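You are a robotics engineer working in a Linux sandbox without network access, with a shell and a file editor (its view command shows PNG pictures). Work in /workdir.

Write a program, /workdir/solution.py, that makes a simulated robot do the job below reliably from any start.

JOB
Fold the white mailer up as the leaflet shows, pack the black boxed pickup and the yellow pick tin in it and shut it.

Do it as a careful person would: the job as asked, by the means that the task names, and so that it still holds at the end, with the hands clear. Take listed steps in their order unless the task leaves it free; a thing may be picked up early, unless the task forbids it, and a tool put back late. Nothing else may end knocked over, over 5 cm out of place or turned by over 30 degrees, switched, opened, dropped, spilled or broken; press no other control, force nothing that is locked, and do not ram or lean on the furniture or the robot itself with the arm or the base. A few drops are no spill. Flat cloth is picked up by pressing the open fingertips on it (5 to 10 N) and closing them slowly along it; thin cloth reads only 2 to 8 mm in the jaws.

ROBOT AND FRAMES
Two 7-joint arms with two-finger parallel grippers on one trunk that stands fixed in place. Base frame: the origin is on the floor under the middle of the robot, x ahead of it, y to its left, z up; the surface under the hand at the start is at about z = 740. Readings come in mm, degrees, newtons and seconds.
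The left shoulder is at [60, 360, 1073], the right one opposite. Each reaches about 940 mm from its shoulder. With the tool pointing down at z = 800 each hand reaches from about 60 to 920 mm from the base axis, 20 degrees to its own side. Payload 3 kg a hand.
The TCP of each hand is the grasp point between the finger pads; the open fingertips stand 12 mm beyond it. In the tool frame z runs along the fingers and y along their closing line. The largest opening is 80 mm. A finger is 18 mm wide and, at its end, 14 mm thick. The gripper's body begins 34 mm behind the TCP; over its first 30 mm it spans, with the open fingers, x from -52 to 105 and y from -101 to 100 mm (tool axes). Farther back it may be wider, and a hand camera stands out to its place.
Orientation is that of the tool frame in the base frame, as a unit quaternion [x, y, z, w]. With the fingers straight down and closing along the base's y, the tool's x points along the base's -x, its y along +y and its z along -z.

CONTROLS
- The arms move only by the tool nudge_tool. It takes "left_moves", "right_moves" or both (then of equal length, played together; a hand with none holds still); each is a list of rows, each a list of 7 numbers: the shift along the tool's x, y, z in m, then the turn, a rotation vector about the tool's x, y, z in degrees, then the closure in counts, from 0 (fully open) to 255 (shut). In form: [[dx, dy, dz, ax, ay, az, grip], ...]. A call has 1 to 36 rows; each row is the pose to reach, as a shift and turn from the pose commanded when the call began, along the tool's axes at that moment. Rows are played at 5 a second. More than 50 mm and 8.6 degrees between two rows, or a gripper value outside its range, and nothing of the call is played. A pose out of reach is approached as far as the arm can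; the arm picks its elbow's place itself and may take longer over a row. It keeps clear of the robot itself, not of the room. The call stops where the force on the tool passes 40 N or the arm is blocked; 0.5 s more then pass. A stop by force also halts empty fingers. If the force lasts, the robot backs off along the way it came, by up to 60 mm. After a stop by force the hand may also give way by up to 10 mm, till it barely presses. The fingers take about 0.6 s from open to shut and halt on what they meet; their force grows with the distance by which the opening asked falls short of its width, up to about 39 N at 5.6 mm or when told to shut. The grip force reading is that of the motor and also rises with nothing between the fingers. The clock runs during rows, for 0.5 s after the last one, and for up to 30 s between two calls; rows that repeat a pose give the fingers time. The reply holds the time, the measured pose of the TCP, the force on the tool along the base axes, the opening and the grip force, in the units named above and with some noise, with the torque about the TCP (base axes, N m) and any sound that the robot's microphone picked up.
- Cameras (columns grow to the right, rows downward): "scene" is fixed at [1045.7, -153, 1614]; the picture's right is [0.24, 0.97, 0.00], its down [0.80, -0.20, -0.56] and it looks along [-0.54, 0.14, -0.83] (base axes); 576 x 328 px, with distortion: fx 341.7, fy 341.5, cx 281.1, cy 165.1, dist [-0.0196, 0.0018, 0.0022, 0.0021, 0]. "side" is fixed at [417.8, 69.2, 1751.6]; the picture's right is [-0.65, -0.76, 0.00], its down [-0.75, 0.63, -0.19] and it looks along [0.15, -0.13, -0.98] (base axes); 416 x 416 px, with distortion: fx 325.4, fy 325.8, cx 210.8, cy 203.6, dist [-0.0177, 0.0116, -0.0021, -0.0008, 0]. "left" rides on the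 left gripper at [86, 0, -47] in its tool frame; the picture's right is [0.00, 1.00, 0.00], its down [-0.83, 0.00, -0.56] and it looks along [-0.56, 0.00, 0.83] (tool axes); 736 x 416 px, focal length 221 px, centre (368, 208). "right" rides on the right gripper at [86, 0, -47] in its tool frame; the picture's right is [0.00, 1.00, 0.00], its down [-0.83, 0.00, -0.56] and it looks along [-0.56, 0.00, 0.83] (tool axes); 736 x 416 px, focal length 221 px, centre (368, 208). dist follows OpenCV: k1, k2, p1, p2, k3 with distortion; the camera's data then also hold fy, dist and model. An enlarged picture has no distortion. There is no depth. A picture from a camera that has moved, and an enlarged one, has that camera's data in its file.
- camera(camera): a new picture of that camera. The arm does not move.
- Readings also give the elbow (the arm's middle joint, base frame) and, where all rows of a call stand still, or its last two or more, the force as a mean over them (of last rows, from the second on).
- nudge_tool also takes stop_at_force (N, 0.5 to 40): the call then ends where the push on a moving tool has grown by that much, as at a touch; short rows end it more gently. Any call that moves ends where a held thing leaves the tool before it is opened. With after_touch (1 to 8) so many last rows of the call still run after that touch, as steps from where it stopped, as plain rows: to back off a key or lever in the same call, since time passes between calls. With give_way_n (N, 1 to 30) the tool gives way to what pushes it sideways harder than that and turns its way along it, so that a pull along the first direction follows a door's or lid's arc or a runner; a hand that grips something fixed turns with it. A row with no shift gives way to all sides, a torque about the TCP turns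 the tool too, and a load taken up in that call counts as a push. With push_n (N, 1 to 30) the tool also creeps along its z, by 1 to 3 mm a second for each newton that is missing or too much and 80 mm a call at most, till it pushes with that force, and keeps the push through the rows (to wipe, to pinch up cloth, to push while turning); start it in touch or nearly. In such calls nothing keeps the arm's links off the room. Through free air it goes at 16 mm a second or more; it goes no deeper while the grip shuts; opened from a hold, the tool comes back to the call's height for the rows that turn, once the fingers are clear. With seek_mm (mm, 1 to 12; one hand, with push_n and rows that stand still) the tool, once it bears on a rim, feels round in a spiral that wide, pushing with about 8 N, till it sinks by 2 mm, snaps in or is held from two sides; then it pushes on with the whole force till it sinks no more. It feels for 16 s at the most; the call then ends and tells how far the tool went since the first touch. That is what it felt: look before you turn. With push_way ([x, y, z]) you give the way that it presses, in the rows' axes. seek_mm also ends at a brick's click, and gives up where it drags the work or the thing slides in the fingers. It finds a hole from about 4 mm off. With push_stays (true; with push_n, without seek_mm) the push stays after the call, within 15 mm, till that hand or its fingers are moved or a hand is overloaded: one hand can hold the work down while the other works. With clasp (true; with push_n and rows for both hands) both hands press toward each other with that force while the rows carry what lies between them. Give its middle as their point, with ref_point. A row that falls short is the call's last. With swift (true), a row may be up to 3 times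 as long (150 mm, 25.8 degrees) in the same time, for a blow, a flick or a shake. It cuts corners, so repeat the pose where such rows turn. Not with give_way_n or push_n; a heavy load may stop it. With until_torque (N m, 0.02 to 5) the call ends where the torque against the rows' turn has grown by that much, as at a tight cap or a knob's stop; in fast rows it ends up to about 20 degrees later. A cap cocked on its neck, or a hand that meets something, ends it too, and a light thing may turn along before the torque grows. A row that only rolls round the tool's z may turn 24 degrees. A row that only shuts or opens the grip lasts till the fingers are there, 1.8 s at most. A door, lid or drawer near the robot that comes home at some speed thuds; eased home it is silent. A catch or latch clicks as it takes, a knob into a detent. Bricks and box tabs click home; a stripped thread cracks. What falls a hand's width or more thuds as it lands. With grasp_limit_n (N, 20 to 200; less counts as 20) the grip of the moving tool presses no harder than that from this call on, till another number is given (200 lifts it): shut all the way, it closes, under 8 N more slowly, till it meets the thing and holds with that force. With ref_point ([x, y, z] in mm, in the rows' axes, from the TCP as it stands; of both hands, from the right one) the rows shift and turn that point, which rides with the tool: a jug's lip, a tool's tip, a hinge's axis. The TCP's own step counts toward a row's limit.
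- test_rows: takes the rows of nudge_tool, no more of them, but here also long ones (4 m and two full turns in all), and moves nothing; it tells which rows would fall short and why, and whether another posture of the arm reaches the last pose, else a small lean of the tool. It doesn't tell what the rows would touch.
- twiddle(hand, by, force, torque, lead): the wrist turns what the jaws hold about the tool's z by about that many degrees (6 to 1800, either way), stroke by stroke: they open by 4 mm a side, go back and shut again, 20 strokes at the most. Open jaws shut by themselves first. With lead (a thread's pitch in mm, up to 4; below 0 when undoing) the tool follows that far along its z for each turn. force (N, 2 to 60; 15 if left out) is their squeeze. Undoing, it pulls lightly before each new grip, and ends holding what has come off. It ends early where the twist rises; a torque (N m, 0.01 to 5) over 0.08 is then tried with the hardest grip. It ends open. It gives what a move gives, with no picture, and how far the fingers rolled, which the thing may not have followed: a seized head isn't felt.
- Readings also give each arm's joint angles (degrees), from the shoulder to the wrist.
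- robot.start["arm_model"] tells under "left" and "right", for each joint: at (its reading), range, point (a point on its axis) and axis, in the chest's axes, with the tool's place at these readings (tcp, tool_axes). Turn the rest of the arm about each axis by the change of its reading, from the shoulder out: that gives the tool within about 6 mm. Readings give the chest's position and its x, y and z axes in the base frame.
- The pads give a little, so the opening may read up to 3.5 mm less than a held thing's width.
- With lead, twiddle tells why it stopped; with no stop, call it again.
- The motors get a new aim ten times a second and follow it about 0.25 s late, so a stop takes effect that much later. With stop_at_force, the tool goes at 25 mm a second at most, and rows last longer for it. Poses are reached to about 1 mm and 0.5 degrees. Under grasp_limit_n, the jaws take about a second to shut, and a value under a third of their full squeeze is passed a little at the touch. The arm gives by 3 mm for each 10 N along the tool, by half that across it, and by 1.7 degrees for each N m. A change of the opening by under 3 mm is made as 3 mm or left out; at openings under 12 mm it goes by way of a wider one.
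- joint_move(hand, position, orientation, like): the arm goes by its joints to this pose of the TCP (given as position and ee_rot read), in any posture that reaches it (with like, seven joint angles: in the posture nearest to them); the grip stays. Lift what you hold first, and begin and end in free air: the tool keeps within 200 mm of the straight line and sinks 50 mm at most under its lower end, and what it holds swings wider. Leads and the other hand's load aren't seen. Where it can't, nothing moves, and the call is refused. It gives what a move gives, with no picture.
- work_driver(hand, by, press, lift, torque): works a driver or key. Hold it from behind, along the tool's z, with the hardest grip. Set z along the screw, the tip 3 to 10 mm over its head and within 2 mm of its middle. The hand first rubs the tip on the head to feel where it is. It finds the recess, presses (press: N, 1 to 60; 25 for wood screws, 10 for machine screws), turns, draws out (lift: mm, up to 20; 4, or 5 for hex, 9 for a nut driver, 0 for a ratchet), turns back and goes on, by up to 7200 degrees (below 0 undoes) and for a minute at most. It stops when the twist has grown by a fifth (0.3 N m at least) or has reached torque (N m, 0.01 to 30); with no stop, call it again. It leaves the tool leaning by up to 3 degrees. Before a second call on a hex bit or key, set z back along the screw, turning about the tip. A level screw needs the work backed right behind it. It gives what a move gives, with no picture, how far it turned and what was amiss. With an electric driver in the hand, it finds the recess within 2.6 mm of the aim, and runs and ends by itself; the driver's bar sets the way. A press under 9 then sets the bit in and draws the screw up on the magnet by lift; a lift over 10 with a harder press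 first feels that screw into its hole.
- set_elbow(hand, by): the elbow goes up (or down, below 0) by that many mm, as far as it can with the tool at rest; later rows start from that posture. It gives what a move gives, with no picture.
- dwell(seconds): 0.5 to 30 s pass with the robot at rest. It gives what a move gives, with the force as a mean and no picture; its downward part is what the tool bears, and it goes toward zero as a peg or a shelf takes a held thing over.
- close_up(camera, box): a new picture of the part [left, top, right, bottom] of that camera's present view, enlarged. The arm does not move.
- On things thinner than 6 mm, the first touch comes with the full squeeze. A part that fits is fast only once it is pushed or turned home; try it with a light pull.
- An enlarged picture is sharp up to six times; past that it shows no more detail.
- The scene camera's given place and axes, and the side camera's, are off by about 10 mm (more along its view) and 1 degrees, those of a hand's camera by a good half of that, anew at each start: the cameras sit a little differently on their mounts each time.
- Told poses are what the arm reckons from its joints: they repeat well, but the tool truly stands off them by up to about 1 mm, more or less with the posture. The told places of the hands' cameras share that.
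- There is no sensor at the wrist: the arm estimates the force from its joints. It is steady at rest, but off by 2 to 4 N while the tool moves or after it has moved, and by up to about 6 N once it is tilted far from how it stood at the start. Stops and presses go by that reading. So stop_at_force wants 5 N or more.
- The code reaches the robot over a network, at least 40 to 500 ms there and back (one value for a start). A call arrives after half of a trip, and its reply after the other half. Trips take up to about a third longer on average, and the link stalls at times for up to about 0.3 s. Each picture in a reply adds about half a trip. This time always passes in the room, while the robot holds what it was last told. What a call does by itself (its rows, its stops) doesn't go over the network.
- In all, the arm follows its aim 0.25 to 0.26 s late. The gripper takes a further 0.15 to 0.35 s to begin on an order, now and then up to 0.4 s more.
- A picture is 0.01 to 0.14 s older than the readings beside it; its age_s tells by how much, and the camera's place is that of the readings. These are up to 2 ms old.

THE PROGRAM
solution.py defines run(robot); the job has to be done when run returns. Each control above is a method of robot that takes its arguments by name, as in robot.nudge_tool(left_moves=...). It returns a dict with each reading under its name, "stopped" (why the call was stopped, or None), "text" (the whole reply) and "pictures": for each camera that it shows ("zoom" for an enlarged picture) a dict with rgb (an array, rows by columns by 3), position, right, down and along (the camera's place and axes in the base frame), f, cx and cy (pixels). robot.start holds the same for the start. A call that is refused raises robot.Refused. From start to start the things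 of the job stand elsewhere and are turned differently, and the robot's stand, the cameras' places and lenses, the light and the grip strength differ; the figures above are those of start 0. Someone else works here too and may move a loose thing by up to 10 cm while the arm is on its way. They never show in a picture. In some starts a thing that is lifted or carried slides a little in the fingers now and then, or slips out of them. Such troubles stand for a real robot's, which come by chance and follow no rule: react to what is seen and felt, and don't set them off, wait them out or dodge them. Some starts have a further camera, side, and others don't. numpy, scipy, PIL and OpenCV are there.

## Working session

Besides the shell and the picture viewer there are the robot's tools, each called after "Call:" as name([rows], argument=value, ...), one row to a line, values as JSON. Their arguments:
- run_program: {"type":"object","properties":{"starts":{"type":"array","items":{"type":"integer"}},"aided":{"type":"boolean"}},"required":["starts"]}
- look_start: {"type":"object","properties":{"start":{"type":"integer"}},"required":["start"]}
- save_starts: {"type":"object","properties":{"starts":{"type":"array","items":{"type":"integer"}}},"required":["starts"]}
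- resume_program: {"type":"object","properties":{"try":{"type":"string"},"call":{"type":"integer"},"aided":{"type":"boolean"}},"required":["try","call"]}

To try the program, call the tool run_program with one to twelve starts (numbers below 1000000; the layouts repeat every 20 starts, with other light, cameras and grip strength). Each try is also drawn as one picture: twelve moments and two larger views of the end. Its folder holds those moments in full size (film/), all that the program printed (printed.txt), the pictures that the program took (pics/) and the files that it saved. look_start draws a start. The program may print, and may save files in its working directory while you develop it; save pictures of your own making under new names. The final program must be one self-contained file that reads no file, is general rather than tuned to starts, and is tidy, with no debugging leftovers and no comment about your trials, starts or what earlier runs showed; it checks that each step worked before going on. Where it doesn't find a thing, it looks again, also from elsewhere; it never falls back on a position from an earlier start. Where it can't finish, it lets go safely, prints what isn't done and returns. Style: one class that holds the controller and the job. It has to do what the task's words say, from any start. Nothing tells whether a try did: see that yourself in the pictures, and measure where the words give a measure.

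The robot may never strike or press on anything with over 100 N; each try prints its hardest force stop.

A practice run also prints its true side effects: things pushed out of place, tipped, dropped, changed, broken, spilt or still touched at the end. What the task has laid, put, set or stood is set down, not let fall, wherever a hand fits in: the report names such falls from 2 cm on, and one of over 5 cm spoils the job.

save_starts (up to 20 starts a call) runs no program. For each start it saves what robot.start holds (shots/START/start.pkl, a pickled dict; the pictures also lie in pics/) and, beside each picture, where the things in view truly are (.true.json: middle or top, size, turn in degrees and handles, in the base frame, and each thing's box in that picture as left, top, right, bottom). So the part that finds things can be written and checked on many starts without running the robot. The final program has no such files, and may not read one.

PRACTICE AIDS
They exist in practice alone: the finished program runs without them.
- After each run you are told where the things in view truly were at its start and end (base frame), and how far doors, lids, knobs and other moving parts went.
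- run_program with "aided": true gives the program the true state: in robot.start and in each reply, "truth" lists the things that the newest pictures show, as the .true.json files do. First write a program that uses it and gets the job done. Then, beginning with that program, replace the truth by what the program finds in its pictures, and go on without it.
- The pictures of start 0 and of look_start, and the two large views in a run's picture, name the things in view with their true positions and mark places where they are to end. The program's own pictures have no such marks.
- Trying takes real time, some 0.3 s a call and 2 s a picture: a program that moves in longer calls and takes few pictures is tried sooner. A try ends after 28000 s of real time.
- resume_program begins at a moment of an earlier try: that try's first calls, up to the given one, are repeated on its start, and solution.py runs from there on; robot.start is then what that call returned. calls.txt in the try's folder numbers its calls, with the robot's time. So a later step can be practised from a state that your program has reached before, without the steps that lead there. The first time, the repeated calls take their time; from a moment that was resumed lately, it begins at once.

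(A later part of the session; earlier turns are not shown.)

```bash
cd /workdir && cat src/d_look.py
```

```text
    # ------------------------------------------------------------ looking

    def lookout(self, hand, camera, away, tilt):
        """Put a hand's camera on a point, looking down and back against the level direction `away`."""
        rotation = lean(away, tilt) @ downward(away)
        pose = (camera - rotation @ CAMERA, rotation)
        if len(fractions(self.sent[hand], pose, 12, 3)) == 1:
            return
        other = arm_shape(OTHER[hand], self.joints(OTHER[hand]))
        options = courses(hand, [pose])
        if not options:
            raise RuntimeError(f"the {hand} camera does not get to its place")
        self.swing_arm(hand, *pose, max(options, key=lambda course: course_merit(course, other))[0])
        self.wait(0.5)

    def view(self, hand, points=None):
        """A picture of a hand's camera; with points, enlarged to the part that holds them."""
        position, rotation, _ = self.pose(hand)
        if points is None:
            picture = self.call("camera", camera=hand)["pictures"][hand]
        else:
            whole = self.robot.start["pictures"][hand]
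            camera = {"position": position + rotation @ CAMERA, "axes": CAMERA_AXES @ rotation.T,
                      "f": whole["f"], "centre": np.array([whole["cx"], whole["cy"]])}
            pixels = project(camera, points)
            size = np.array(whole["rgb"].shape[1::-1])
            half = size * np.clip(((np.ptp(pixels, axis=0) + 40) / size).max(), 0.55, 1) / 2
            middle = np.clip((pixels.min(0) + pixels.max(0)) / 2, half, size - half)
            box = np.array([middle - half, middle + half])
            picture = self.call("close_up", camera=hand, box=box.astype(int).ravel().tolist())["pictures"]["zoom"]
        return make_view(picture, hand, rotation, self.near, self.far)

    def overview(self, x, y=0, height=370):
        """Pictures of the whole table from the robot's side."""
        for hand in sorted(HANDS, key=lambda h: -SIDE[h] * self.sent[h][0][1]):
            self.lookout(hand, vec(x, y - 260 * SIDE[hand], TABLE + height), vec(-1, 0), 0)
        return [self.view(hand) for hand in HANDS]

    def side_views(self, hinges=(), shift=0, height=340):
        """Pictures of the mailer from its left and its right, with room for these hinges to be open."""
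        points = np.vstack([card_points(angles, self.origin, self.axes)
                            for angles in (self.angles, {**self.angles, **dict.fromkeys(hinges, 0)})])
        middle = self.origin + vec(shift + 60 * (self.angles["back wall"] < 45), 0, height)
        for hand, side in SIDE.items():
            self.lookout(hand, np.maximum(middle + side * vec(35, -300), vec(310, -np.inf)), vec(0, -side), 15)
        return [self.view(hand, points) for hand in HANDS]

    def corrected(self, views):
        return [remount(view, self.mount[view["hand"]]) for view in views]

    def state(self):
        return np.r_[self.origin[:2], self.yaw, [self.angles[name] for name in HINGES], *self.mount.values()]

    def adopt(self, views, state, least=0.55):
        """Believe a state if the pictures confirm enough of its outline.  Tells whether they do."""
        support = outline_support(views, state)
        if support < least:
            return False
        self.support = support
        self.origin, self.yaw = vec(*state[:2], TABLE), (state[2] + 270) % 360 - 270
        self.angles = dict(zip(HINGES, state[3:]))
        self.mount = dict(zip(HANDS, state[-12:].reshape(2, 6)))
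        return True

    def fit(self, views, hinges):
        """Fit the mailer's place and folds, with more and more doubt in what was expected."""
        expected = self.state()
        shifted = search_mailer(views, expected, 40, 5, np.arange(-16, 17, 4))
        best = fit_mailer(views, shifted, hinges)
        for start, doubted in ((expected, hinges), (None, HINGES), (expected, HINGES)):
            support = outline_support(views, best)
            if support > np.clip(self.support - 0.1, 0.66, 0.82):
                break
            other = fit_mailer(views, best if start is None else start, doubted)
            if likeness(views, other) > likeness(views, best) + 150 and outline_support(views, other) > support + 0.05:
                best = other
        return self.adopt(views, best)

    def locate_items(self, views, names):
        """Find items on the free table around the mailer, each in the view that shows it best."""
        views, frames = self.corrected(views), stacked_frames(self.angles, self.origin, self.axes)
        places = grid(vec((self.near + self.far) / 2, self.origin[1], TABLE), 620, 8)
        places = places[(places[:, 0] > self.near) & (places[:, 0] < self.far)]
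        for name in names:
            spots = []
            for view in views:
                beside = {**view, name: np.where(silhouette(view, frames), np.float32(0.3), view[name])}
                spots.append((*spot_item(beside, name, places), view))
            contrast, position, yaw, view = max(
                spots, key=lambda spot: spot[0] - np.linalg.norm(spot[1] - spot[3]["position"]) / 1000)
            if contrast > 0.5:
                self.items[name] = trace_item(view, name, position, yaw)

    def measure_table(self, views):
        """Find the table's near edge, and the first thing beyond the blank."""
        xs = np.arange(self.near - 120, self.far + 160, 2)
        places = np.array([[vec(x, self.origin[1] + y, TABLE) for y in range(-300, 301, 4)] for x in xs])
        seen, sharp = sharp_places(self.corrected(views), stacked_frames(self.angles, self.origin, self.axes), places)
        for position, _ in self.items.values():
            seen &= np.linalg.norm(places - position, axis=2) > 80
        seen, sharp = seen.sum(1), (sharp & seen).sum(1)
        edge = xs[((sharp > np.maximum(0.5 * seen, 20)) | (seen < 20)) & (xs < self.near + 60)]
        things = xs[((sharp > 5) | (seen < 50)) & (xs > self.far - 30)]
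        self.near = edge[-1] - 6 if len(edge) else xs[0]
        self.far = things[0] + 4 if len(things) else xs[-1]

    def survey(self):
        """Find the blank and the items, and learn from the blank how the cameras sit on their mounts."""
        for x, y, height in ((275, 0, 370), (275, 0, 430), (380, -60, 400), (230, 60, 400)):
            views = self.overview(x, y, height)
            rough = search_mailer(views, self.state(), 380, 14, np.arange(-180, 180, 8))
            if self.adopt(views, fit_mailer(views, rough, calibrate=True)):
                both = views + self.side_views()
                if self.adopt(both, fit_mailer(both, np.r_[self.state()[:-12], np.zeros(12)], calibrate=True), 0.7):
                    break
        else:
            raise RuntimeError("the mailer is not to be seen")
        sides = [self.view(hand) for hand in HANDS]
        stretch = card_points(self.angles, self.origin, self.axes)[:, 0]
        self.near, self.far = stretch.min(), stretch.max() + 5
        self.locate_items(views, list(ITEM_SIZE))
        self.measure_table(sides)
        if len(self.items) < len(ITEM_SIZE):
            self.find_items()

    def look(self, *hinges):
        """Measure the mailer's place and folds; the named hinges may be far from what is expected."""
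        if self.angles["back wall"] > 45:
            hinges += ("back wall", "tuck flap")
        for shift, height in ((0, 340), (-70, 390), (60, 390)):
            if self.fit(self.side_views(hinges, shift, height), hinges):
                return
            whole = [self.view(hand) for hand in HANDS]
            moved = search_mailer(whole, self.state(), 150, 8, np.arange(-48, 49, 8))
            if self.adopt(whole, fit_mailer(whole, moved, hinges)) and self.fit(self.side_views(hinges), hinges):
                return
        raise RuntimeError("the mailer is not to be seen as it should be")

    def find_items(self):
        """Look for the items that are still on the table, from further places if need be."""
        self.items = {}
        for shift, y, height in ((40, 0, 370), (150, -70, 400), (-20, 70, 420)):
            wanted = [name for name in ITEM_SIZE if name not in {*self.packed, *self.items}]
            if wanted:
                self.locate_items(self.overview(max(self.near + shift, 200), self.origin[1] + y, height), wanted)

    def shows_inside(self, view, name):
        """Whether a view from above shows an item in the box: the tin by its colour, the pickup by its print."""
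        view, = self.corrected([view])
        floor = np.array([[vec(u, v, 19) for u in range(-70, 71)] for v in range(-47, 48)])
        pixels = project(view, self.origin + floor @ self.axes.T)
        light, yellow = sample(view["light"], pixels), sample(view[TIN], pixels) > 0.5
        tin = cv2.morphologyEx(yellow.astype(np.uint8), cv2.MORPH_OPEN, np.ones((7, 7)))
        if name == TIN:
            return tin.sum() > 400
        letters = light > 1.35 * cv2.morphologyEx(light, cv2.MORPH_OPEN, np.ones((13, 13)))
        return np.sum(letters & (cv2.dilate(tin, np.ones((21, 21))) == 0)) > 450

    def lies_inside(self, name):
        """Look into the box from above, and from a second place if the item does not show."""
        self.lookout("left", vec(self.origin[0], self.origin[1] + 380, TABLE + 340), vec(0, 1), 0)
        for u in (60, 110):
            self.lookout("right", self.origin + self.axes @ vec(u, -15, 340), self.axes[:, 0], 0)
            if self.shows_inside(self.view("right", card_points(self.angles, self.origin, self.axes)), name):
                return True
        return False
```

```bash
cd /workdir && sed -n 262,416p src/e_job.py
```

```text
    def fold_front_wall(self):
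        pose, start = self.front_wall_pose, self.angles["front wall"]
        way = [pose(start, 7), pose(max(start, 90)), pose(140)]
        self.hold_flap("left", way)
        self.enter([("right", way)])
        self.go("right", [pose(start)] * 2, step=2)
        angles = np.r_[span(start, max(start, 48), 4)[1:], span(max(start, 48), 152, 8), 152, 152]
        self.go("right", [pose(angle) for angle in angles])
        self.wait(12)
        self.go("right", [pose(angle) for angle in span(152, 72, 8)])
        self.angles.update({"front wall": 87, "left front ear": -11, "right front ear": -11})
        self.park("right", vec(0, -10))

    def ear_pose(self, hand, wall, angle, out=0):
        """The inner of the open fingers against the outside of an ear."""
        side, name, stands = SIDE[hand], f"{hand} {wall} ear", self.angles[f"{wall} wall"]
        if wall == "back":
            frame, shift = panel_frames({"back wall": interp(angle, [0, 30], [stands, 85]), name: angle})[name]
            opening, heading = interp(angle, [0, 40], [80, 50]), interp(angle, [5, 85], [0, 90])
            x_axis = vec(side * cos(heading), -sin(heading))
            rotation = lean(x_axis, interp(angle, [0, 25, 70, 130], [25, 22, 15, 22])) @ downward(x_axis)
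            contact = vec(0, np.sign(rotation[:, 1] @ vec(side, 1)) * (opening + FINGER) / 2)
            out += np.abs(frame[:, 2] @ rotation) @ vec(HALF_FINGER, FINGER / 2)
            spot = vec(interp(angle, [0, 10, 85, 145], [128, 128, 119, 123]), interp(angle, [0, 25], [82, 85]))
        else:
            frame, shift = panel_frames({"front wall": stands, name: angle})[name]
            opening, rotation = interp(angle, [40, 120], [20, 44]), downward(vec(0, -1))
            contact = vec(HALF_FINGER * (1 if angle > 90 else -1), -side * rotation[0, 1] * (opening / 2 + FINGER))
            out -= FINGER * sin(min(angle, 0))
            spot = vec(interp(angle, [10, 80, 90, 145], [125, 127, 129, 135]) - 2 * HALF_FINGER * (angle > 90), -82)
        return self.at(frame @ (spot * [side, 1, 0]) + shift - out * frame[:, 2], rotation, opening, TIP + contact)

    def fold_ear(self, hand, wall):
        name, pose = f"{hand} {wall} ear", partial(self.ear_pose, hand, wall)
        start = self.angles[name] if self.angles[name] > 15 else min(0, self.angles[name])

        def way():
            return [pose(start, 10)] + [pose(angle) for angle in np.linspace(start, 145, 4)[1:]]

        if wall == "back":
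            self.hold_flap(OTHER[hand], way())
        else:
            self.hold_front_wall(OTHER[hand], 68, way())
        self.enter([(hand, way())], vec(25 * SIDE[hand], 0))
        self.go(hand, [pose(angle) for angle in [*span(start, 145, 5), 145]], step=5)
        self.wait(8)
        self.go(hand, [pose(angle, 2) for angle in span(145, 75, 11)])
        self.angles[name] = 86
        self.park(hand, vec(12 * SIDE[hand], -25 * (wall == "back")))

    def roll_pose(self, hand, angle, out=0):
        """The inner finger on the end of a side flap that rolls up and over; 255 is the finished wall."""
        side, rotation = SIDE[hand], downward(vec(0, -1))
        first, *rest = [self.angles[name] for name in side_wall(hand)]

        def edge_at(a):
            strained = rest + np.array([8, 7]) * np.clip((a - first) / 14, 0, 1)
            slopes = np.cumsum([min(a, 90), *(strained + (90 - strained) * max(a - 90, 0) / 165)])
            return vec(88 + [59.3, 7, 56.4] @ cos(slopes), -3, CARD / 2 + [59.3, 7, 56.4] @ sin(slopes)), slopes[-1]

        edge, slope = edge_at(angle)
        overlap = interp(slope, [60, 100, 180, 250], [min(edge_at(first)[0][2] - 1.8, 24), 20, 24, 14])
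        point = edge - overlap * (UP if slope < 90 else vec(cos(slope), 0, sin(slope)))
        point += vec(sin(slope), 0, -cos(slope)) * (interp(slope, [60, 90], [0, CARD / 2]) + out * (slope >= 90))
        point[0] += (out - interp(edge[2], [45, 80], [2.3, 0])) * (slope < 90)
        point[0] += FINGER / 2 * interp(slope, [170, 190], [1, -1])
        opening = interp(slope, [47, 147], [12, 80])
        contact = TIP + vec(0, -side * rotation[0, 1] * (opening + FINGER) / 2)
        return self.at(point * [side, 1, 1], rotation, opening, contact), slope

    def over_wall(self, hand, u, w, opening, v=-3):
        return self.at(vec(u * SIDE[hand], v, w), downward(vec(0, -1)), opening)

    def roll_wall(self, hand):
        """Roll a side flap up over the ears and down inside, and latch its tabs."""
        first, *rest = [self.angles[name] for name in side_wall(hand)]
        if first > 80:
            way = [self.over_wall(hand, 84, w, 30) for w in (75, 23)]
            self.hold_front_wall(OTHER[hand], 68, way)
            self.enter([(hand, way)], vec(60 * SIDE[hand], 0))
            self.go(hand, way[1:], step=8, stop_at_force=15)
        else:
            self.tabs[hand] = 0
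            (self.gather_flap if sum(rest) > 105 else self.roll_flap)(hand)
            self.fold_in(hand)
        self.latch_wall(hand)
        self.angles.update({**dict.fromkeys(side_wall(hand), 90), "back wall": 87})
        self.park(hand)

    def roll_flap(self, hand):
        """Roll a side flap by its end, until the jaws are astride the wall."""
        first, over = self.angles[f"{hand} outer wall"], partial(self.over_wall, hand)
        angles = np.r_[span(first, first + 14, 1)[1:], span(first + 14, 255, 3)[1:]]
        stroke = [pose for pose, slope in (self.roll_pose(hand, angle) for angle in angles) if slope < 205]
        start, slope = self.roll_pose(hand, first)
        way = [self.roll_pose(hand, first, 8 if slope < 90 else 14)[0], *stroke[25::20], over(68, 53, 36), over(85, 23, 20)]
        self.hold_front_wall(OTHER[hand], 68, way)
        if slope < 60:
            # On its way the hand's body presses the lid forward, which stands the back wall upright.
            self.enter([(hand, [over(178, 75, 12, 125)] + way)], vec(60 * SIDE[hand], 0))
            self.go(hand, [over(178, 75, 12, v) for v in (72, 72, 95)], step=6)
            self.go(hand, [over(245, 75, 12, 95), over(245, 75, 12), way[0]])
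        else:
            self.enter([(hand, way)], vec(0, 0, 25))
        self.go(hand, [start] * 3, step=2)
        self.go(hand, stroke + stroke[-1:])

    def gather_flap(self, hand):
        """Stand a side flap that has sprung back up again with the outer finger."""
        def pose(outer, w, opening):
            return self.over_wall(hand, outer - opening / 2, w, opening)

        first = self.angles[f"{hand} outer wall"]
        outer, low = 100 + 60 * cos(first), max(60 * sin(first) - 8, 20)
        way = [pose(outer, low + 50, 80), pose(outer, low, 80), pose(107, 46, 72), pose(97, 58, 62)]
        self.hold_front_wall(OTHER[hand], 68, way)
        self.enter([(hand, way)], vec(0, 0, 25))
        self.go(hand, way[1:], step=4)

    def fold_in(self, hand):
        """Stand a side flap against the ears with the outer finger, and fold its end down with the inner one."""
        def ease_to(outer, w, opening, **options):
            u, _, height = np.abs(self.where(hand))
            stages = np.linspace([u, height, self.sent[hand][2]], [outer - opening / 2, w, opening], 11)
            self.go(hand, [self.over_wall(hand, *stage) for stage in stages], **options)

        ease_to(97, 53, 36)
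        self.touch(hand, self.over_wall(hand, 83 - 18, 53, 36), 8)
        ease_to(abs(self.where(hand)[0]) + 18 + 8, 23, 32, stop_at_force=15)

    def latch_wall(self, hand):
        """With the jaws astride the wall, hold its inner side against the ears and press the tabs home with the palm."""
        def press(u, opening, force, count):
            top = self.where(hand)[2]
            if top < 11:
                raise RuntimeError("the side wall is not under the hand")
            self.go(hand, [self.over_wall(hand, u, top - force / 2.5, opening)] * count, step=1.5, tolerant=True)
            self.tabs[hand] = self.clicks

        self.clicks, middle = self.tabs[hand], 85
        for shift in (9, 12, 7):
            self.go(hand, [self.over_wall(hand, middle, 23, 20)] * 3, step=3, tolerant=True)
            press(middle, 6, 4, 6)
            middle = np.clip(abs(self.where(hand)[0]), 81, 89)
            press(middle, 16, 0, 4)
            press(middle + shift, 16, 0, 2)
            for force in (12, 17, 21, 25, 29):
                if self.clicks < 2:
                    press(middle + shift, 16, force, 3)
            press(middle + shift, 16, 0, 2)
            if self.clicks >= 2:
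                break
        press(middle, 22, 0, 4)
        press(middle, 22, 22, 3)
```

```bash
cd /workdir && cat src/c_control.py
```

```text
class MailerPacker:
    """The controller and the job."""

    def __init__(self, robot):
        self.robot = robot
        self.reading = dict(robot.start)
        self.clicks = 0
        self.sent = {hand: self.pose(hand) for hand in HANDS}
        self.parked = set(HANDS)
        self.pinching = set()
        self.carrying = set()
        self.entered = {}  # hand: the posture in which it began its work
        self.shunned = []  # such postures from which the work was out of reach
        self.mount = {hand: np.zeros(6) for hand in HANDS}
        self.origin, self.yaw = vec(480, 0, TABLE), -90
        self.angles = dict.fromkeys(HINGES, 0.0)
        self.support = 1  # the share of the mailer's outline that the last look confirmed
        self.near, self.far = 0, 2000  # the stretch of x that is known to be free table
        self.berth = None  # where the mailer was put to be worked on
        self.items = {}  # name: (position, yaw) of what lies on the table
        self.obstacle = None  # an item that kept a hand from its work
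        self.tabs = dict.fromkeys(HANDS, 0)
        self.delivered, self.packed = set(), set()

    # ------------------------------------------------------------ readings and frames

    def call(self, control, **arguments):
        try:
            reply = getattr(self.robot, control)(**arguments)
        except self.robot.Refused as refusal:
            raise RuntimeError(f"{control} was refused: {refusal}") from refusal
        self.reading.update(reply)
        self.clicks += sum(line.count("click") for line in reply["text"].splitlines() if "heard" in line)
        return reply

    def wait(self, seconds):
        self.call("dwell", seconds=seconds)

    def pose(self, hand):
        return (np.array(self.reading[hand + "_position"], float),
                Rotation.from_quat(self.reading[hand + "_ee_rot"]).as_matrix(),
                float(np.clip(self.reading[hand + "_width"], 0, 80)))

    def joints(self, hand):
        return np.array(self.reading[hand + "_joint angles"], float)

    def lift_force(self, hand):
        return self.reading[hand + "_force"][2]

    @property
    def axes(self):
        return turn(UP, self.yaw)

    def at(self, point, rotation, opening, contact=TIP):
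        """The pose that puts a point of the tool on a point of the box frame."""
        rotation = self.axes @ rotation
        return self.origin + self.axes @ point - rotation @ contact, rotation, opening

    def where(self, hand, contact=TIP):
        """Where a point of the tool is in the box frame."""
        position, rotation, _ = self.pose(hand)
        return (position + rotation @ contact - self.origin) @ self.axes

    # ------------------------------------------------------------ moves

    def rows(self, ways, step, turn_step):
        """Cut the hands' ways into rows that slow down where a hand sinks toward the table."""
        rows = {hand: [] for hand in ways}
        last = {hand: self.sent[hand] for hand in ways}
        for poses in zip(*ways.values()):
            goal = dict(zip(ways, poses))
            cuts = max((fractions(last[hand], goal[hand], step, turn_step) for hand in ways), key=len)
            for hand in ways:
                high, low = (hand_height(*pose[:2], goal[hand][2]) for pose in (last[hand], goal[hand]))
                if low < 60 and high - low > 6:
                    longest, cuts = cuts[0], [0]
                    while cuts[-1] < 1:
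                        sink = max(6, 0.4 * (high + (low - high) * cuts[-1] - 20))
                        cuts.append(min(1, cuts[-1] + min(longest, sink / (high - low))))
                    cuts = cuts[1:]
            for hand in ways:
                rows[hand] += [(*pose, goal[hand][2]) for pose in blend(last[hand], goal[hand], cuts)]
            last = goal
        return rows

    def check_rows(self, rows, pressing):
        """Refuse rows that would drive a hand into the table or into the other hand."""
        for hand, poses in rows.items():
            floor = -14 if pressing else min(0.5, hand_height(*self.sent[hand]) - 3)
            if min(hand_height(*pose) for pose in poses) < floor:
                raise RuntimeError("the move would hit the table")
            others = rows.get(OTHER[hand], [self.sent[OTHER[hand]]] * len(poses))
            least = min(-3, hand_gap(self.sent[hand], self.sent[OTHER[hand]]) - 1)
            if min(hand_gap(a, b) for a, b in zip(poses[::-2], others[::-2])) < least:
                raise RuntimeError("the hands would meet")

    def move(self, ways, step=45, turn_step=8, tolerant=False, **options):
        """Move one or both hands through poses.  Tells whether they got through without a stop.

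        A stop that was not asked for is an error, unless the move is tolerant.
        """
        rows = self.rows(ways, step, turn_step)
        self.check_rows(rows, step <= 3)
        lead, done, restarts = next(iter(rows.values())), 0, 0
        while done < len(lead):
            count, moves = min(36, len(lead) - done), {}
            for hand, poses in rows.items():
                position, rotation, _ = self.sent[hand]
                moves[hand] = [[*(p - position) @ rotation / 1000, *rotvec(rotation.T @ r), 255 * (1 - opening / 80)]
                               for p, r, opening in poses[done:done + count]]
                count = next((i for i, row in enumerate(moves[hand]) if np.linalg.norm(row[3:6]) > 150), count)
            reply = self.call("nudge_tool", **options,
                              **{hand + "_moves": np.array(moves[hand][:count]).tolist() for hand in rows})
            stop = reply["stopped"]
            if "out of reach" in reply["text"]:
                stop = stop or "a pose was out of reach"
                self.shunned += [self.entered[hand] for hand in rows if hand in self.entered]
            if stop and "in row" in stop:
                count = int(np.clip(int(stop.split("in row")[1].split()[0].strip(":,")), 1, count))
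            for hand, poses in rows.items():
                reached = poses[done + count - 1]
                self.sent[hand] = (*self.pose(hand)[:2], reached[2]) if stop else reached
            if not stop:
                done += count
            elif "left the tool" in stop and restarts < 4:
                done, restarts = done + count - 1, restarts + 1
            elif tolerant or ("stop_at_force" in options and "as much as was asked" in stop):
                return False
            else:
                raise RuntimeError(stop)
        return True

    def go(self, hand, poses, **options):
        return self.move({hand: poses}, **options)

    def touch(self, hand, pose, force):
        """Creep toward a pose until the hand meets something."""
        self.go(hand, [pose], step=1.4, stop_at_force=force)

    def rise(self, hand, height, step=5):
        position, rotation, opening = self.sent[hand]
        self.go(hand, [(position + height * UP, rotation, opening)] * 3, step=step, tolerant=True)
        self.sent[hand] = (*self.pose(hand)[:2], opening)

    def bear_down(self, hand, force):
        """Press down, and keep pressing while the other hand works."""
        _, rotation, opening = self.sent[hand]
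        reply = self.call("nudge_tool", push_n=force, push_stays=True, push_way=(-UP @ rotation).tolist(),
                          **{hand + "_moves": [[0] * 6 + [255 * (1 - opening / 80)]] * 3})
        self.sent[hand] = (*self.pose(hand)[:2], opening)
        if reply["stopped"]:
            raise RuntimeError(reply["stopped"])

    def sweep_gap(self, hand, start, end):
        """How much nearer to things than at its ends a hand comes on the straight way between two postures."""
        card, boxes = card_points(self.angles, self.origin, self.axes), hand_boxes(80)
        gaps = [min(box_distance(boxes, (card - p) @ r), hand_height(p, r, 80) - 20, self.leaflet_gap(p, r) + 30)
                for p, r, *_ in (arm_frames(hand, joints) for joints in np.linspace(start, end, 13))]
        return min(gaps) - min(50, gaps[0], gaps[-1])

    def swing_arm(self, hand, position, rotation, joints, detours=2):
        """Go by the joints to a pose in free air; by way of a higher pose where the way is tight or refused."""
        reply, start = None, self.joints(hand)
        if not detours or self.sweep_gap(hand, start, joints) > -5:
            try:
                reply = self.call("joint_move", hand=hand, position=position.tolist(), like=joints.tolist(),
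                                  orientation=Rotation.from_matrix(rotation).as_quat().tolist())
            except RuntimeError:
                if not detours:
                    raise
        if reply is None:
            halfway, middle = (start + joints) / 2, (self.sent[hand][0] + position) / 2
            middle = vec(max(middle[0], 450), middle[1], max(middle[2] + 40, TABLE + 300))
            lowest, attitude = arm_frames(hand, halfway)[:2]
            for point in np.linspace(lowest, middle, 6):
                halfway = track(hand, halfway, point, attitude)
            self.swing_arm(hand, middle, attitude, halfway, detours - 1)
            return self.swing_arm(hand, position, rotation, joints, detours - 1)
        if reply["stopped"]:
            position, rotation, _ = self.pose(hand)
        self.sent[hand] = (position, rotation, self.sent[hand][2])
        if reply["stopped"]:
            raise RuntimeError(reply["stopped"])

    # ------------------------------------------------------------ ways through free air

    def item_points(self, names=(PICKUP, TIN)):
        points = [item_outline(name) @ turn(UP, yaw).T + position + ITEM_SIZE[name][2] * UP
                  for name, (position, yaw) in self.items.items() if name in names]
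        return np.vstack(points + [np.zeros((0, 3))])

    def items_met(self, poses):
        return [name for name in self.items
                if min(box_distance(hand_boxes(o), (self.item_points([name]) - p) @ r) for p, r, o in poses) < 4]

    def ease(self, hand, poses):
        """Above 0 where an arm goes through poses with room to spare."""
        slacks = [] if self.items_met(poses) else [course[1] for course in courses(hand, poses)]
        return min(3 * (max(slacks, default=-np.inf) - 8), 15 - max(cramp(hand, pose[0]) for pose in poses))

    def leaflet_gap(self, position, rotation):
        """The hand's gap to the leaflet's stand, which leans away from the end of the free table."""
        points = hand_points(80) @ rotation.T + position
        return (self.far + 0.6 * (points[:, 2] - TABLE) - points[:, 0]).min()

    def station(self, hand, rotation):
        """A place beside the work where a hand can turn freely."""
        x = min(max(self.origin[0] + 150, 570), 620, self.far - 60)
        return vec(x, self.origin[1] - 300 * SIDE[hand], TABLE + 108 - hand_height(TABLE * UP, rotation, 80))

    def route(self, hand, joints, opening, away, reversible=False):
        """The clearest way from a posture to the station: (want of clearance, waypoints, last posture).

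        It begins with the shift `away`.  A reversible way also brings the arm back to that posture.
        """
        start, rotation = arm_frames(hand, joints)[:2]
        station, first, side = self.station(hand, rotation), start + self.axes @ away, SIDE[hand]
        card = card_points(self.angles, self.origin, self.axes)
        things, boxes = np.vstack([card[card[:, 2] > TABLE + 8], self.item_points()]), hand_boxes(opening)
        other = arm_shape(OTHER[hand], self.joints(OTHER[hand]))
        other_pose = (*other[:2], self.sent[OTHER[hand]][2])
        detours = [vec(0, 0), vec(0, -120 * side), vec(max(0, station[0] - first[0]), 0)]
        detours += [self.axes @ vec(u * side, v) for u, v in ((130, 45), (120, 0), (80, -80), (200, 0), (300, 0))]
        best = (np.inf,)
        for height in (90, 45, 150, 230, 300):
            for detour in detours:
                raised = vec(*first[:2], max(first[2], TABLE + height))
                way = [first, raised, raised + detour, vec(*station[:2], max(raised[2], station[2])), station]
                path = [p for a, b in zip([start] + way, way)
                        for p in np.linspace(a, b, int(np.linalg.norm(b - a) / 30) + 2)[1:]]
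                posture, want = joints, 0
                for position in path:
                    before, posture = posture, track(hand, posture, position, rotation)
                    out = min(1, np.linalg.norm(position - start) / 60)
                    spare = min(hand_gap((position, rotation, opening), other_pose) - 10 * out,
                                forearm_gap(arm_shape(hand, posture), other) - 30,
                                2 * (joint_slack(posture) - 4), 20 - np.abs(posture - before).max(),
                                0.5 * (max(cramp(hand, start), 40) + 2 - cramp(hand, position)),
                                box_distance(boxes, (things - position) @ rotation) - 8 * out + 2,
                                self.leaflet_gap(position, rotation) + 15 * (1 - out))
                    want = max(want, -out * spare)
                    if want >= best[0]:
                        break
                else:
                    for error in (-1.5, 1.5) * reversible:
                        back = posture + error * np.array([1, 0, -1, 0, 0, 0, 0])
                        for position in path[::-1] + [start]:
                            back = track(hand, back, position, rotation)
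                        want = max(want, np.abs(back - joints).max() - 8)
                    best = min(best, (want, way, posture), key=lambda option: option[0])
                if best[0] <= 0.5:
                    return best
        return best

    def enter(self, ways, away=vec(0, 0), partner=()):
        """Bring a hand to the first pose of the best of some ways, each (hand, poses); tells which.

        The arm's posture is chosen to suit the rest of the way, and to leave room
        for the other hand on the ways in `partner`.
        """
        options, obstacles = [], []
        for index, (hand, poses) in enumerate(ways):
            met = self.items_met(poses)
            obstacles += met
            if met:
                continue
            other = OTHER[hand]
            jobs = [courses(other, job) for job in partner]
            cramped = max(cramp(hand, pose[0]) for pose in poses)
            for course in courses(hand, poses):
                _, slack, swivel, shapes = course
                if jobs:
                    merit = min(max([course_merit(c, shapes[-1]) for c in job], default=-99) for job in jobs)
                    merit += 0.3 * min(3 * (slack - 4), 45) - 0.1 * abs(swivel - 20)
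                else:
                    merit = course_merit(course, arm_shape(other, self.joints(other)))
                merit -= 0.8 * cramped + 0.01 * abs(poses[0][0][1] + 200 * SIDE[hand])
                merit -= 40 * sum(np.abs(course[0] - joints).max() < 15 for joints in self.shunned)
                options.append((merit, index, course[0]))
        if not options:
            self.obstacle = obstacles[0] if obstacles else None
            raise RuntimeError("no arm gets there")
        best = (-np.inf,)
        for merit, index, joints in sorted(options, key=lambda option: -option[0])[:6]:
            if merit > best[0]:
                hand, poses = ways[index]
                want, way, posture = self.route(hand, joints, poses[0][2], away, reversible=True)
                best = max(best, (merit - 3 * want, index, joints, way, posture), key=lambda option: option[0])
        _, index, joints, way, posture = best
        hand, poses = ways[index]
        self.entered[hand] = joints
        _, rotation, opening = poses[0]
        self.swing_arm(hand, way[-1], rotation, posture)
        self.parked.discard(hand)
        self.go(hand, [(position, rotation, opening) for position in way[-2::-1]] + poses[:1])
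        return index

    def park(self, hand, away=vec(0, 0), tolerant=False):
        _, rotation, opening = self.sent[hand]
        way = self.route(hand, self.joints(hand), opening, away)[1]
        self.go(hand, [(position, rotation, opening) for position in way], tolerant=tolerant)
        if hand_height(*self.pose(hand)) < 60:
            raise RuntimeError(f"the {hand} hand does not get away from the table")
        self.parked.add(hand)

    def release(self, hand):
        """Open the jaws a little from what they carry."""
        position, rotation, opening = self.pose(hand)
        self.go(hand, [(position, rotation, min(80, opening + 8))] * 5, grasp_limit_n=200, tolerant=True)
        self.carrying.discard(hand)

    def free_hands(self):
        """Let go of whatever is held and take both hands to their stations, the holding one last."""
        for hand in sorted(set(HANDS) - self.parked, key=lambda h: (h in self.pinching, -self.pose(h)[0][2])):
            position, rotation, opening = self.pose(hand)
            gripping = opening > 1.5 and self.reading[hand + "_grip_force"] > 5
            if hand in self.carrying:
                if gripping:
                    lowest = position - (hand_height(position, rotation, opening) - 8) * UP
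                    self.go(hand, [(lowest, rotation, 0)], step=2.5, stop_at_force=6, tolerant=True)
                self.release(hand)
                self.rise(hand, 30)
            elif hand in self.pinching:
                self.go(hand, [(position, rotation, 30)] * 5, tolerant=True)
                self.go(hand, [(position + 42 * UP, lean(-self.axes[:, 1], LID_DODGE) @ rotation, 30)] * 3,
                        step=10, tolerant=True)
            elif gripping:
                self.go(hand, [(position + 4 * UP, rotation, min(80, opening + 12))] * 5, step=3, tolerant=True)
                self.rise(hand, 20)
            else:
                self.rise(hand, 14)
            try:
                back = 70 if self.angles[f"{hand} lid wing"] > 45 else 15
                self.park(hand, vec(0, -back * (hand in self.pinching)))
            except RuntimeError:
                self.rise(hand, max(20, TABLE + 250 - self.pose(hand)[0][2]), 20)
                self.park(hand, tolerant=True)
            self.pinching.discard(hand)
```

```bash
cd /workdir && cat src/a_geometry.py
```

```text
"""Fold the white mailer, pack the boxed pickup and the pick tin in it, and shut it.

Every step follows one pattern: look, work, let go, look again, and repeat the
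work if the pictures do not show its result.  Looking fits a hinged model of the
mailer to the pictures of the two hand cameras.

Lengths are in mm, angles in degrees and forces in N.  The box frame has its
origin on the table under the middle of the mailer's base, u to the robot's
right, v toward the lid and w up.  A pose is (position, rotation, jaw opening).
"""
from functools import lru_cache, partial

import cv2
import numpy as np
from numpy import interp
from scipy.spatial.transform import Rotation

HANDS = ("left", "right")
OTHER = {"left": "right", "right": "left"}
SIDE = {"left": -1, "right": 1}
UP = np.array([0.0, 0.0, 1.0])
TABLE = 740.0
CARD = 2.7
PICKUP, TIN = "pickup", "pick tin"
ITEM_SIZE = {PICKUP: (88, 40, 18), TIN: (49, 49, 16)}


# ---------------------------------------------------------------- geometry

def vec(x, y, z=0):
    return np.array([x, y, z], float)


def unit(v):
    return v / np.linalg.norm(v, axis=-1, keepdims=True)


def cross(a, b):
    return vec(a[1] * b[2] - a[2] * b[1], a[2] * b[0] - a[0] * b[2], a[0] * b[1] - a[1] * b[0])


def sin(angle):
    return np.sin(np.radians(angle))


def cos(angle):
    return np.cos(np.radians(angle))


def turn(axis, angle):
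    return cv2.Rodrigues(axis * np.radians(angle))[0]


def rotvec(rotation):
    return Rotation.from_matrix(rotation).as_rotvec(degrees=True)


def lean(toward, angle):
    """The rotation that tips the vertical toward a level unit vector."""
    return turn(cross(UP, toward), angle)


def downward(x_axis):
    """The tool's rotation with the fingers down and the camera toward x_axis."""
    return np.column_stack([x_axis, cross(-UP, x_axis), -UP])


def blend(a, b, fractions):
    """Positions and rotations at fractions of the way from pose a to pose b."""
    change = rotvec(a[1].T @ b[1])
    return [(a[0] + (b[0] - a[0]) * f, a[1] @ turn(change, f)) for f in fractions]


def fractions(a, b, step, turn_step):
    """Even fractions that cut the way from pose a to pose b into small enough steps."""
    count = max(np.linalg.norm(b[0] - a[0]) / step, np.linalg.norm(rotvec(a[1].T @ b[1])) / turn_step)
    count = max(1, int(np.ceil(count - 1e-6)))
    return np.arange(1, count + 1) / count


def span(start, end, step):
    """Values from start to end, both included, at most step apart."""
    return np.linspace(start, end, int(abs(end - start) / step) + 2)


def box_distance(boxes, points):
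    """The least signed distance from points to boxes, given as (low, high) for x, y and z."""
    if not len(points):
        return np.inf
    return box_distances(boxes, points).min()


def box_distances(boxes, points):
    d = np.maximum(boxes[:, ::2] - points[:, None], points[:, None] - boxes[:, 1::2])
    return (np.linalg.norm(np.maximum(d, 0), axis=2) + np.minimum(d.max(2), 0)).min(1)


# ---------------------------------------------------------------- the hands

TIP = vec(0, 0, 11.6)
HALF_FINGER, FINGER = 8.7, 13.5
CAMERA = vec(86, 0, -47)
GRIP = {PICKUP: vec(0, -8), TIN: vec(0, 0)}  # where an item is gripped, from its middle
LID_DODGE = 15  # the lean that keeps a hand over the front wall off the standing lid
GRIP_ATTITUDE = lean(vec(0, -1), 8) @ downward(vec(0, -1))
HAND_BODY = np.array([
    [-20, 20, -103, 103, -100, -34], [-32, 32, -100, 100, -112, -85], [-53, -20, -18, 18, -82, -42],
    [72, 112, -15, 15, -82, -46], [20, 72, -10, 10, -95, -70],
    [-40, 40, -40, 40, -260, -100], [-25, 25, 40, 90, -155, -115]], float)


def hand_boxes(opening):
    """The hand as boxes in the tool frame."""
    y = opening / 2
    return np.vstack([HAND_BODY, [
        [-10, 10, y, y + 22, -34, -10], [-10, 10, -y - 22, -y, -34, -10],
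        [-HALF_FINGER, HALF_FINGER, y, y + FINGER, -10, TIP[2]],
        [-HALF_FINGER, HALF_FINGER, -y - FINGER, -y, -10, TIP[2]]]])


@lru_cache(maxsize=None)
def hand_points(opening):
    """Points along the edges of the hand's boxes, for a whole number of mm of opening."""
    points = []
    for box in hand_boxes(opening):
        grid = np.meshgrid(*[span(box[2 * i], box[2 * i + 1], 18) for i in range(3)])
        grid = np.stack(grid, -1).reshape(-1, 3)
        points.append(grid[(np.isclose(grid, box[::2]) | np.isclose(grid, box[1::2])).sum(1) >= 2])
    return np.vstack(points)


def hand_height(position, rotation, opening):
    """Height of the hand's lowest point over the table."""
    return (hand_points(round(opening)) @ rotation[2]).min() + position[2] - TABLE


def leading_corner(rotation, direction):
    """The point of the shut fingertips (tool frame) that leads along a direction."""
    d = np.clip(30 * rotation.T @ direction, -1, 1)
    return TIP + vec(HALF_FINGER * d[0], FINGER * d[1])


# ---------------------------------------------------------------- the arms

JOINT_RANGE = np.array([[-164, 164], [-99, 99], [-164, 164], [35, 174], [-164, 164], [-33, 179], [-209, 119]])
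JOINT_POINTS = np.array([[0, 0, 0], [0, 0, 0], [0, 0, 316], [82.5, 0, 316], [0, 0, 700], [0, 0, 700], [-88, 0, 807]])
SHOULDER = {hand: vec(60, -360 * SIDE[hand], 1073) for hand in HANDS}
LINK_BALLS = [  # joint that carries them, first and last middle on the left arm, number, radius
    (3, (82.5, 0, 316), (0, 0, 407), 3, 60), (4, (0, 0, 407), (0, 0, 487), 3, 55),
    (4, (0, -60, 527), (0, -85, 700), 6, 45), (5, (0, 0, 700), (-88, 0, 700), 3, 52),
    (5, (-88, 0, 662), (-88, 0, 727), 2, 45), (6, (-88, 0, 757), (-88, 0, 797), 2, 45)]
BALL_MIDDLES = {hand: [(joint, np.linspace(a, b, n) * [1, -SIDE[hand], 1]) for joint, a, b, n, _ in LINK_BALLS]
                for hand in HANDS}
BALL_RADIUS = np.concatenate([[radius] * n for *_, n, radius in LINK_BALLS])
FOREARM = 12  # so many of the balls make up the forearm


def arm_frames(hand, joints):
    """Tool position and rotation, the joints' points and axes, and the links' frames."""
    rotation, shift = np.eye(3), SHOULDER[hand]
    points, axes, links = [], [], []
    for i, (point, angle) in enumerate(zip(JOINT_POINTS, joints)):
        axis = vec(0, 1) if i % 2 else SIDE[hand] * UP
        points.append(rotation @ point + shift)
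        axes.append(rotation @ axis)
        rotation = rotation @ turn(axis, angle)
        shift = points[-1] - rotation @ point
        links.append((rotation, shift))
    return rotation @ vec(-88, 0, 907) + shift, rotation, np.array(points), np.array(axes), links


def arm_shape(hand, joints):
    """Tool position and rotation, and the middles of the balls that stand for the links."""
    position, rotation, _, _, links = arm_frames(hand, joints)
    return position, rotation, np.vstack([m @ links[i][0].T + links[i][1] for i, m in BALL_MIDDLES[hand]])


def track(hand, joints, position, rotation):
    """The joint angles after a short move of the tool, with the least change as the robot does it."""
    for _ in range(3):
        tool, attitude, points, axes, _ = arm_frames(hand, joints)
        error = np.r_[(position - tool) / 1000, 0.3 * cv2.Rodrigues(rotation @ attitude.T)[0].ravel()]
        if np.abs(error).max() < 2e-4:
            break
        jacobian = np.vstack([np.cross(axes, tool - points).T / 1000, 0.3 * axes.T])
        joints = joints + np.degrees(jacobian.T @ np.linalg.solve(jacobian @ jacobian.T + 1e-5 * np.eye(6), error))
    return joints


def joint_slack(joints):
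    return np.minimum(joints - JOINT_RANGE[:, 0], JOINT_RANGE[:, 1] - joints).min()


def postures(hand, position, rotation):
    """(joint angles, the elbow's swivel outward) for the postures that reach a pose."""
    side = SIDE[hand]
    reach = position - SHOULDER[hand]
    bearing = np.degrees(np.arctan2(reach[1], reach[0]))
    heading = np.degrees(np.arctan2(-rotation[1, 0], -rotation[0, 0]))
    first = np.array([bearing * side, 20, 0, 125, 0, 35, ((bearing - heading) * side + 225) % 360 - 225])
    start, goal = arm_frames(hand, first)[:2], (position, rotation)
    for pose in blend(start, goal, fractions(start, goal, 80, 20)) + [goal]:
        first = track(hand, first, *pose)
    if np.linalg.norm(arm_frames(hand, first)[0] - position) > 2:
        return []
    found = []
    for way in (1, -1):
        joints, drift = first, vec(way, 0) @ np.eye(3, 7)
        for i in range(26):
            tool, _, points, axes, _ = arm_frames(hand, joints)
            line, elbow = unit(points[4] - points[0]), points[3] - points[0]
            above = unit(UP - line * line[2])
            swivel = np.degrees(np.arctan2(-side * elbow @ cross(above, line), elbow @ above))
            wrapped = np.r_[joints[:6], (joints[6] + 225) % 360 - 225]
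            if not -30 < swivel < 80:
                if i:
                    break
            elif joint_slack(wrapped) > 3 and all(np.abs(wrapped - other).max() > 9 for other, _ in found):
                found.append((wrapped, swivel))
            free = np.linalg.svd(np.vstack([np.cross(axes, tool - points).T / 1000, axes.T]))[2][-1]
            drift = free * np.sign(free @ drift)
            joints = track(hand, joints + 14 * drift, position, rotation)
    return found


def courses(hand, poses):
    """For each posture that can go on through all poses: its start, slack, swivel and shapes.

    The slack is small where a joint nears its end or has to race.
    """
    found = []
    for start, swivel in postures(hand, *poses[0][:2]):
        joints, slack, shapes = start, joint_slack(start), [arm_shape(hand, start)]
        for a, b in zip(poses, poses[1:]):
            for pose in blend(a, b, fractions(a, b, 60, 15)):
                before, joints = joints, track(hand, joints, *pose)
                slack = min(slack, joint_slack(joints), 45 - np.abs(joints - before).max())
            shapes.append(arm_shape(hand, joints))
        if all(np.linalg.norm(shape[0] - pose[0]) < 2 for shape, pose in zip(shapes, poses)):
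            found.append((start, slack, swivel, shapes))
    return found


def cramp(hand, position):
    """How much too near to its shoulder a place is for a hand that points down."""
    return max(0, 325 - np.linalg.norm((position - SHOULDER[hand])[:2]))


def forearm_gap(a, b):
    """The least gap between either arm's forearm and the other arm, for two arm shapes."""
    gaps = []
    for (_, _, balls), (position, rotation, others) in ((a, b), (b, a)):
        balls, radius = balls[:FOREARM], BALL_RADIUS[:FOREARM]
        gaps.append((box_distances(HAND_BODY[:5], (balls - position) @ rotation) - radius).min() + 10)
        gaps.append((np.linalg.norm(balls[:, None] - others, axis=2) - radius[:, None] - BALL_RADIUS).min())
    return min(gaps)


def hand_gap(a, b):
    """The least gap between the hands at two poses."""
    if np.linalg.norm(a[0] - b[0]) > 400:
        return np.inf
    return min(box_distance(hand_boxes(q[2]), (hand_points(round(p[2])) @ p[1].T + p[0] - q[0]) @ q[1])
               for p, q in ((a, b), (b, a)))


def course_merit(course, other_shape):
    _, slack, swivel, shapes = course
    gap = min(forearm_gap(shape, other_shape) for shape in shapes)
    return min(gap - 25, 3 * (slack - 4), 45) - 0.1 * abs(swivel - 20)


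# ---------------------------------------------------------------- the mailer

def build_panels():
    """name: (parent, the crease's distance from the middle, outward direction, outline when flat)."""
    def mirror(outline, su, sv=1):
        return [(su * u, sv * v) for u, v in outline]

    def across_u(half):
        return half + mirror(half[::-1], -1)

    def across_v(half):
        return half + mirror(half[::-1], 1, -1)

    panels = {
        "base": (None, 0, vec(0, 0), across_u([(88, -54), (88, 54)])),
        "front wall": ("base", 54, vec(0, -1), across_u([(4, -102.8), (8.7, -106.6), (10.5, -112.5),
                                                         (85.2, -112.5), (85.2, -54)])),
        "back wall": ("base", 54, vec(0, 1), across_u([(85.2, 54), (85.2, 113)])),
        "lid": ("back wall", 113, vec(0, 1), across_u([(77.4, 113), (77.4, 217)])),
        "tuck flap": ("lid", 217, vec(0, 1), across_u([(72.3, 217), (72.3, 245), (69, 257.5), (59.8, 266.7),
                                                       (47.3, 270)]))}
    ear = [(85, 57), (130.5, 57), (134.5, 61), (134.5, 96), (110, 109), (85, 111)]
    wing = [(77.4, 114), (88, 116), (100, 125), (110, 135), (126.5, 158), (126.5, 193), (77.4, 210)]
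    for name, side in SIDE.items():
        for part, parent, crease, outline in (
                ("front ear", "front wall", 85, mirror(ear, 1, -1)),
                ("back ear", "back wall", 85, ear),
                ("lid wing", "lid", 77.4, wing),
                ("outer wall", "base", 88, across_v([(88, 55.3), (147.3, 55.3)])),
                ("wall top", f"{name} outer wall", 147.3, across_v([(147.3, 51.3), (154.3, 51.3)])),
                ("inner wall", f"{name} wall top", 154.3, across_v([(154.3, 51.3), (210.7, 48.3)]))):
            panels[f"{name} {part}"] = (parent, crease, vec(side, 0), mirror(outline, side))
    return panels


PANELS = build_panels()
HINGES = list(PANELS)[1:]


def slide_spots(flat):
    """Pairs of places for the left and the right hand to slide the blank by, the best first."""
    v = -8 if flat else -30
    pairs = [((-left, v), (right, v)) for left, right in ((182, 182), (182, 120), (120, 182), (120, 120), (182, 55), (55, 182))]
    return pairs + [((-182, v), (45, 150)), ((-45, 150), (182, v))] if flat else pairs


def side_wall(side):
    """The three hinges of a side wall, from the base outward."""
    return [f"{side} outer wall", f"{side} wall top", f"{side} inner wall"]


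def panel_frames(angles):
    """Each panel's rotation and shift from where it lies flat, in the box frame."""
    frames = {"base": (np.eye(3), np.zeros(3))}
    for name in HINGES:
        parent, crease, outward, _ = PANELS[name]
        rotation, shift = frames[parent]
        fold = turn(cross(outward, UP), angles.get(name, 0))
        pivot = crease * outward + UP * CARD / 2
        frames[name] = (rotation @ fold, shift + rotation @ (pivot - fold @ pivot))
    return frames


def sample_panels():
    """Points on the flat mailer: along the outlines (with their outward normals) and inside them."""
    rim, normals, rim_panel, inner, inner_panel = [], [], [], [], []
    for index, (_, _, _, outline) in enumerate(PANELS.values()):
        corners = np.array(outline, np.float32)
        sense = np.sign(cv2.contourArea(corners, True))
        for a, b in zip(corners, np.roll(corners, -1, 0)):
            count = int(np.linalg.norm(b - a) / 7) + 1
            rim += [vec(*(a + (b - a) * (i + 0.5) / count), CARD / 2) for i in range(count)]
            normals += [sense * unit(vec(b[1] - a[1], a[0] - b[0]))] * count
            rim_panel += [index] * count
        low, high = corners.min(0), corners.max(0)
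        for u in np.arange(low[0] + 7, high[0] - 4, 14):
            for v in np.arange(low[1] + 7, high[1] - 4, 14):
                if cv2.pointPolygonTest(corners, (float(u), float(v)), True) > 3:
                    inner.append(vec(u, v, CARD / 2))
                    inner_panel.append(index)
    return map(np.array, (rim, normals, rim_panel, inner, inner_panel))


RIM, RIM_NORMAL, RIM_PANEL, INNER, INNER_PANEL = sample_panels()


def stacked_frames(angles, origin, axes):
    """The rotations and shifts of all panels as arrays, for a box frame with this origin and these axes."""
    rotations, shifts = map(np.array, zip(*panel_frames(angles).values()))
    return axes @ rotations, shifts @ axes.T + origin


def place(frames, points, panels):
    """Where points of the flat mailer are, given the frames of their panels."""
    return np.einsum("nij,nj->ni", frames[0][panels], points) + frames[1][panels]


def card_points(angles, origin, axes):
    return place(stacked_frames(angles, origin, axes), np.vstack([RIM, INNER]), np.r_[RIM_PANEL, INNER_PANEL])


def item_outline(name):
    """The outline of an item seen from above, about its middle."""
    length, width, _ = ITEM_SIZE[name]
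    if name == TIN:
        return np.array([vec(cos(a), sin(a)) * length / 2 for a in range(0, 360, 15)])
    corners = np.array([vec(1, 1), vec(-1, 1), vec(-1, -1), vec(1, -1)]) * vec(length, width) / 2
    return np.vstack([np.linspace(a, b, 7)[1:] for a, b in zip(corners, np.roll(corners, 1, 0))])
```

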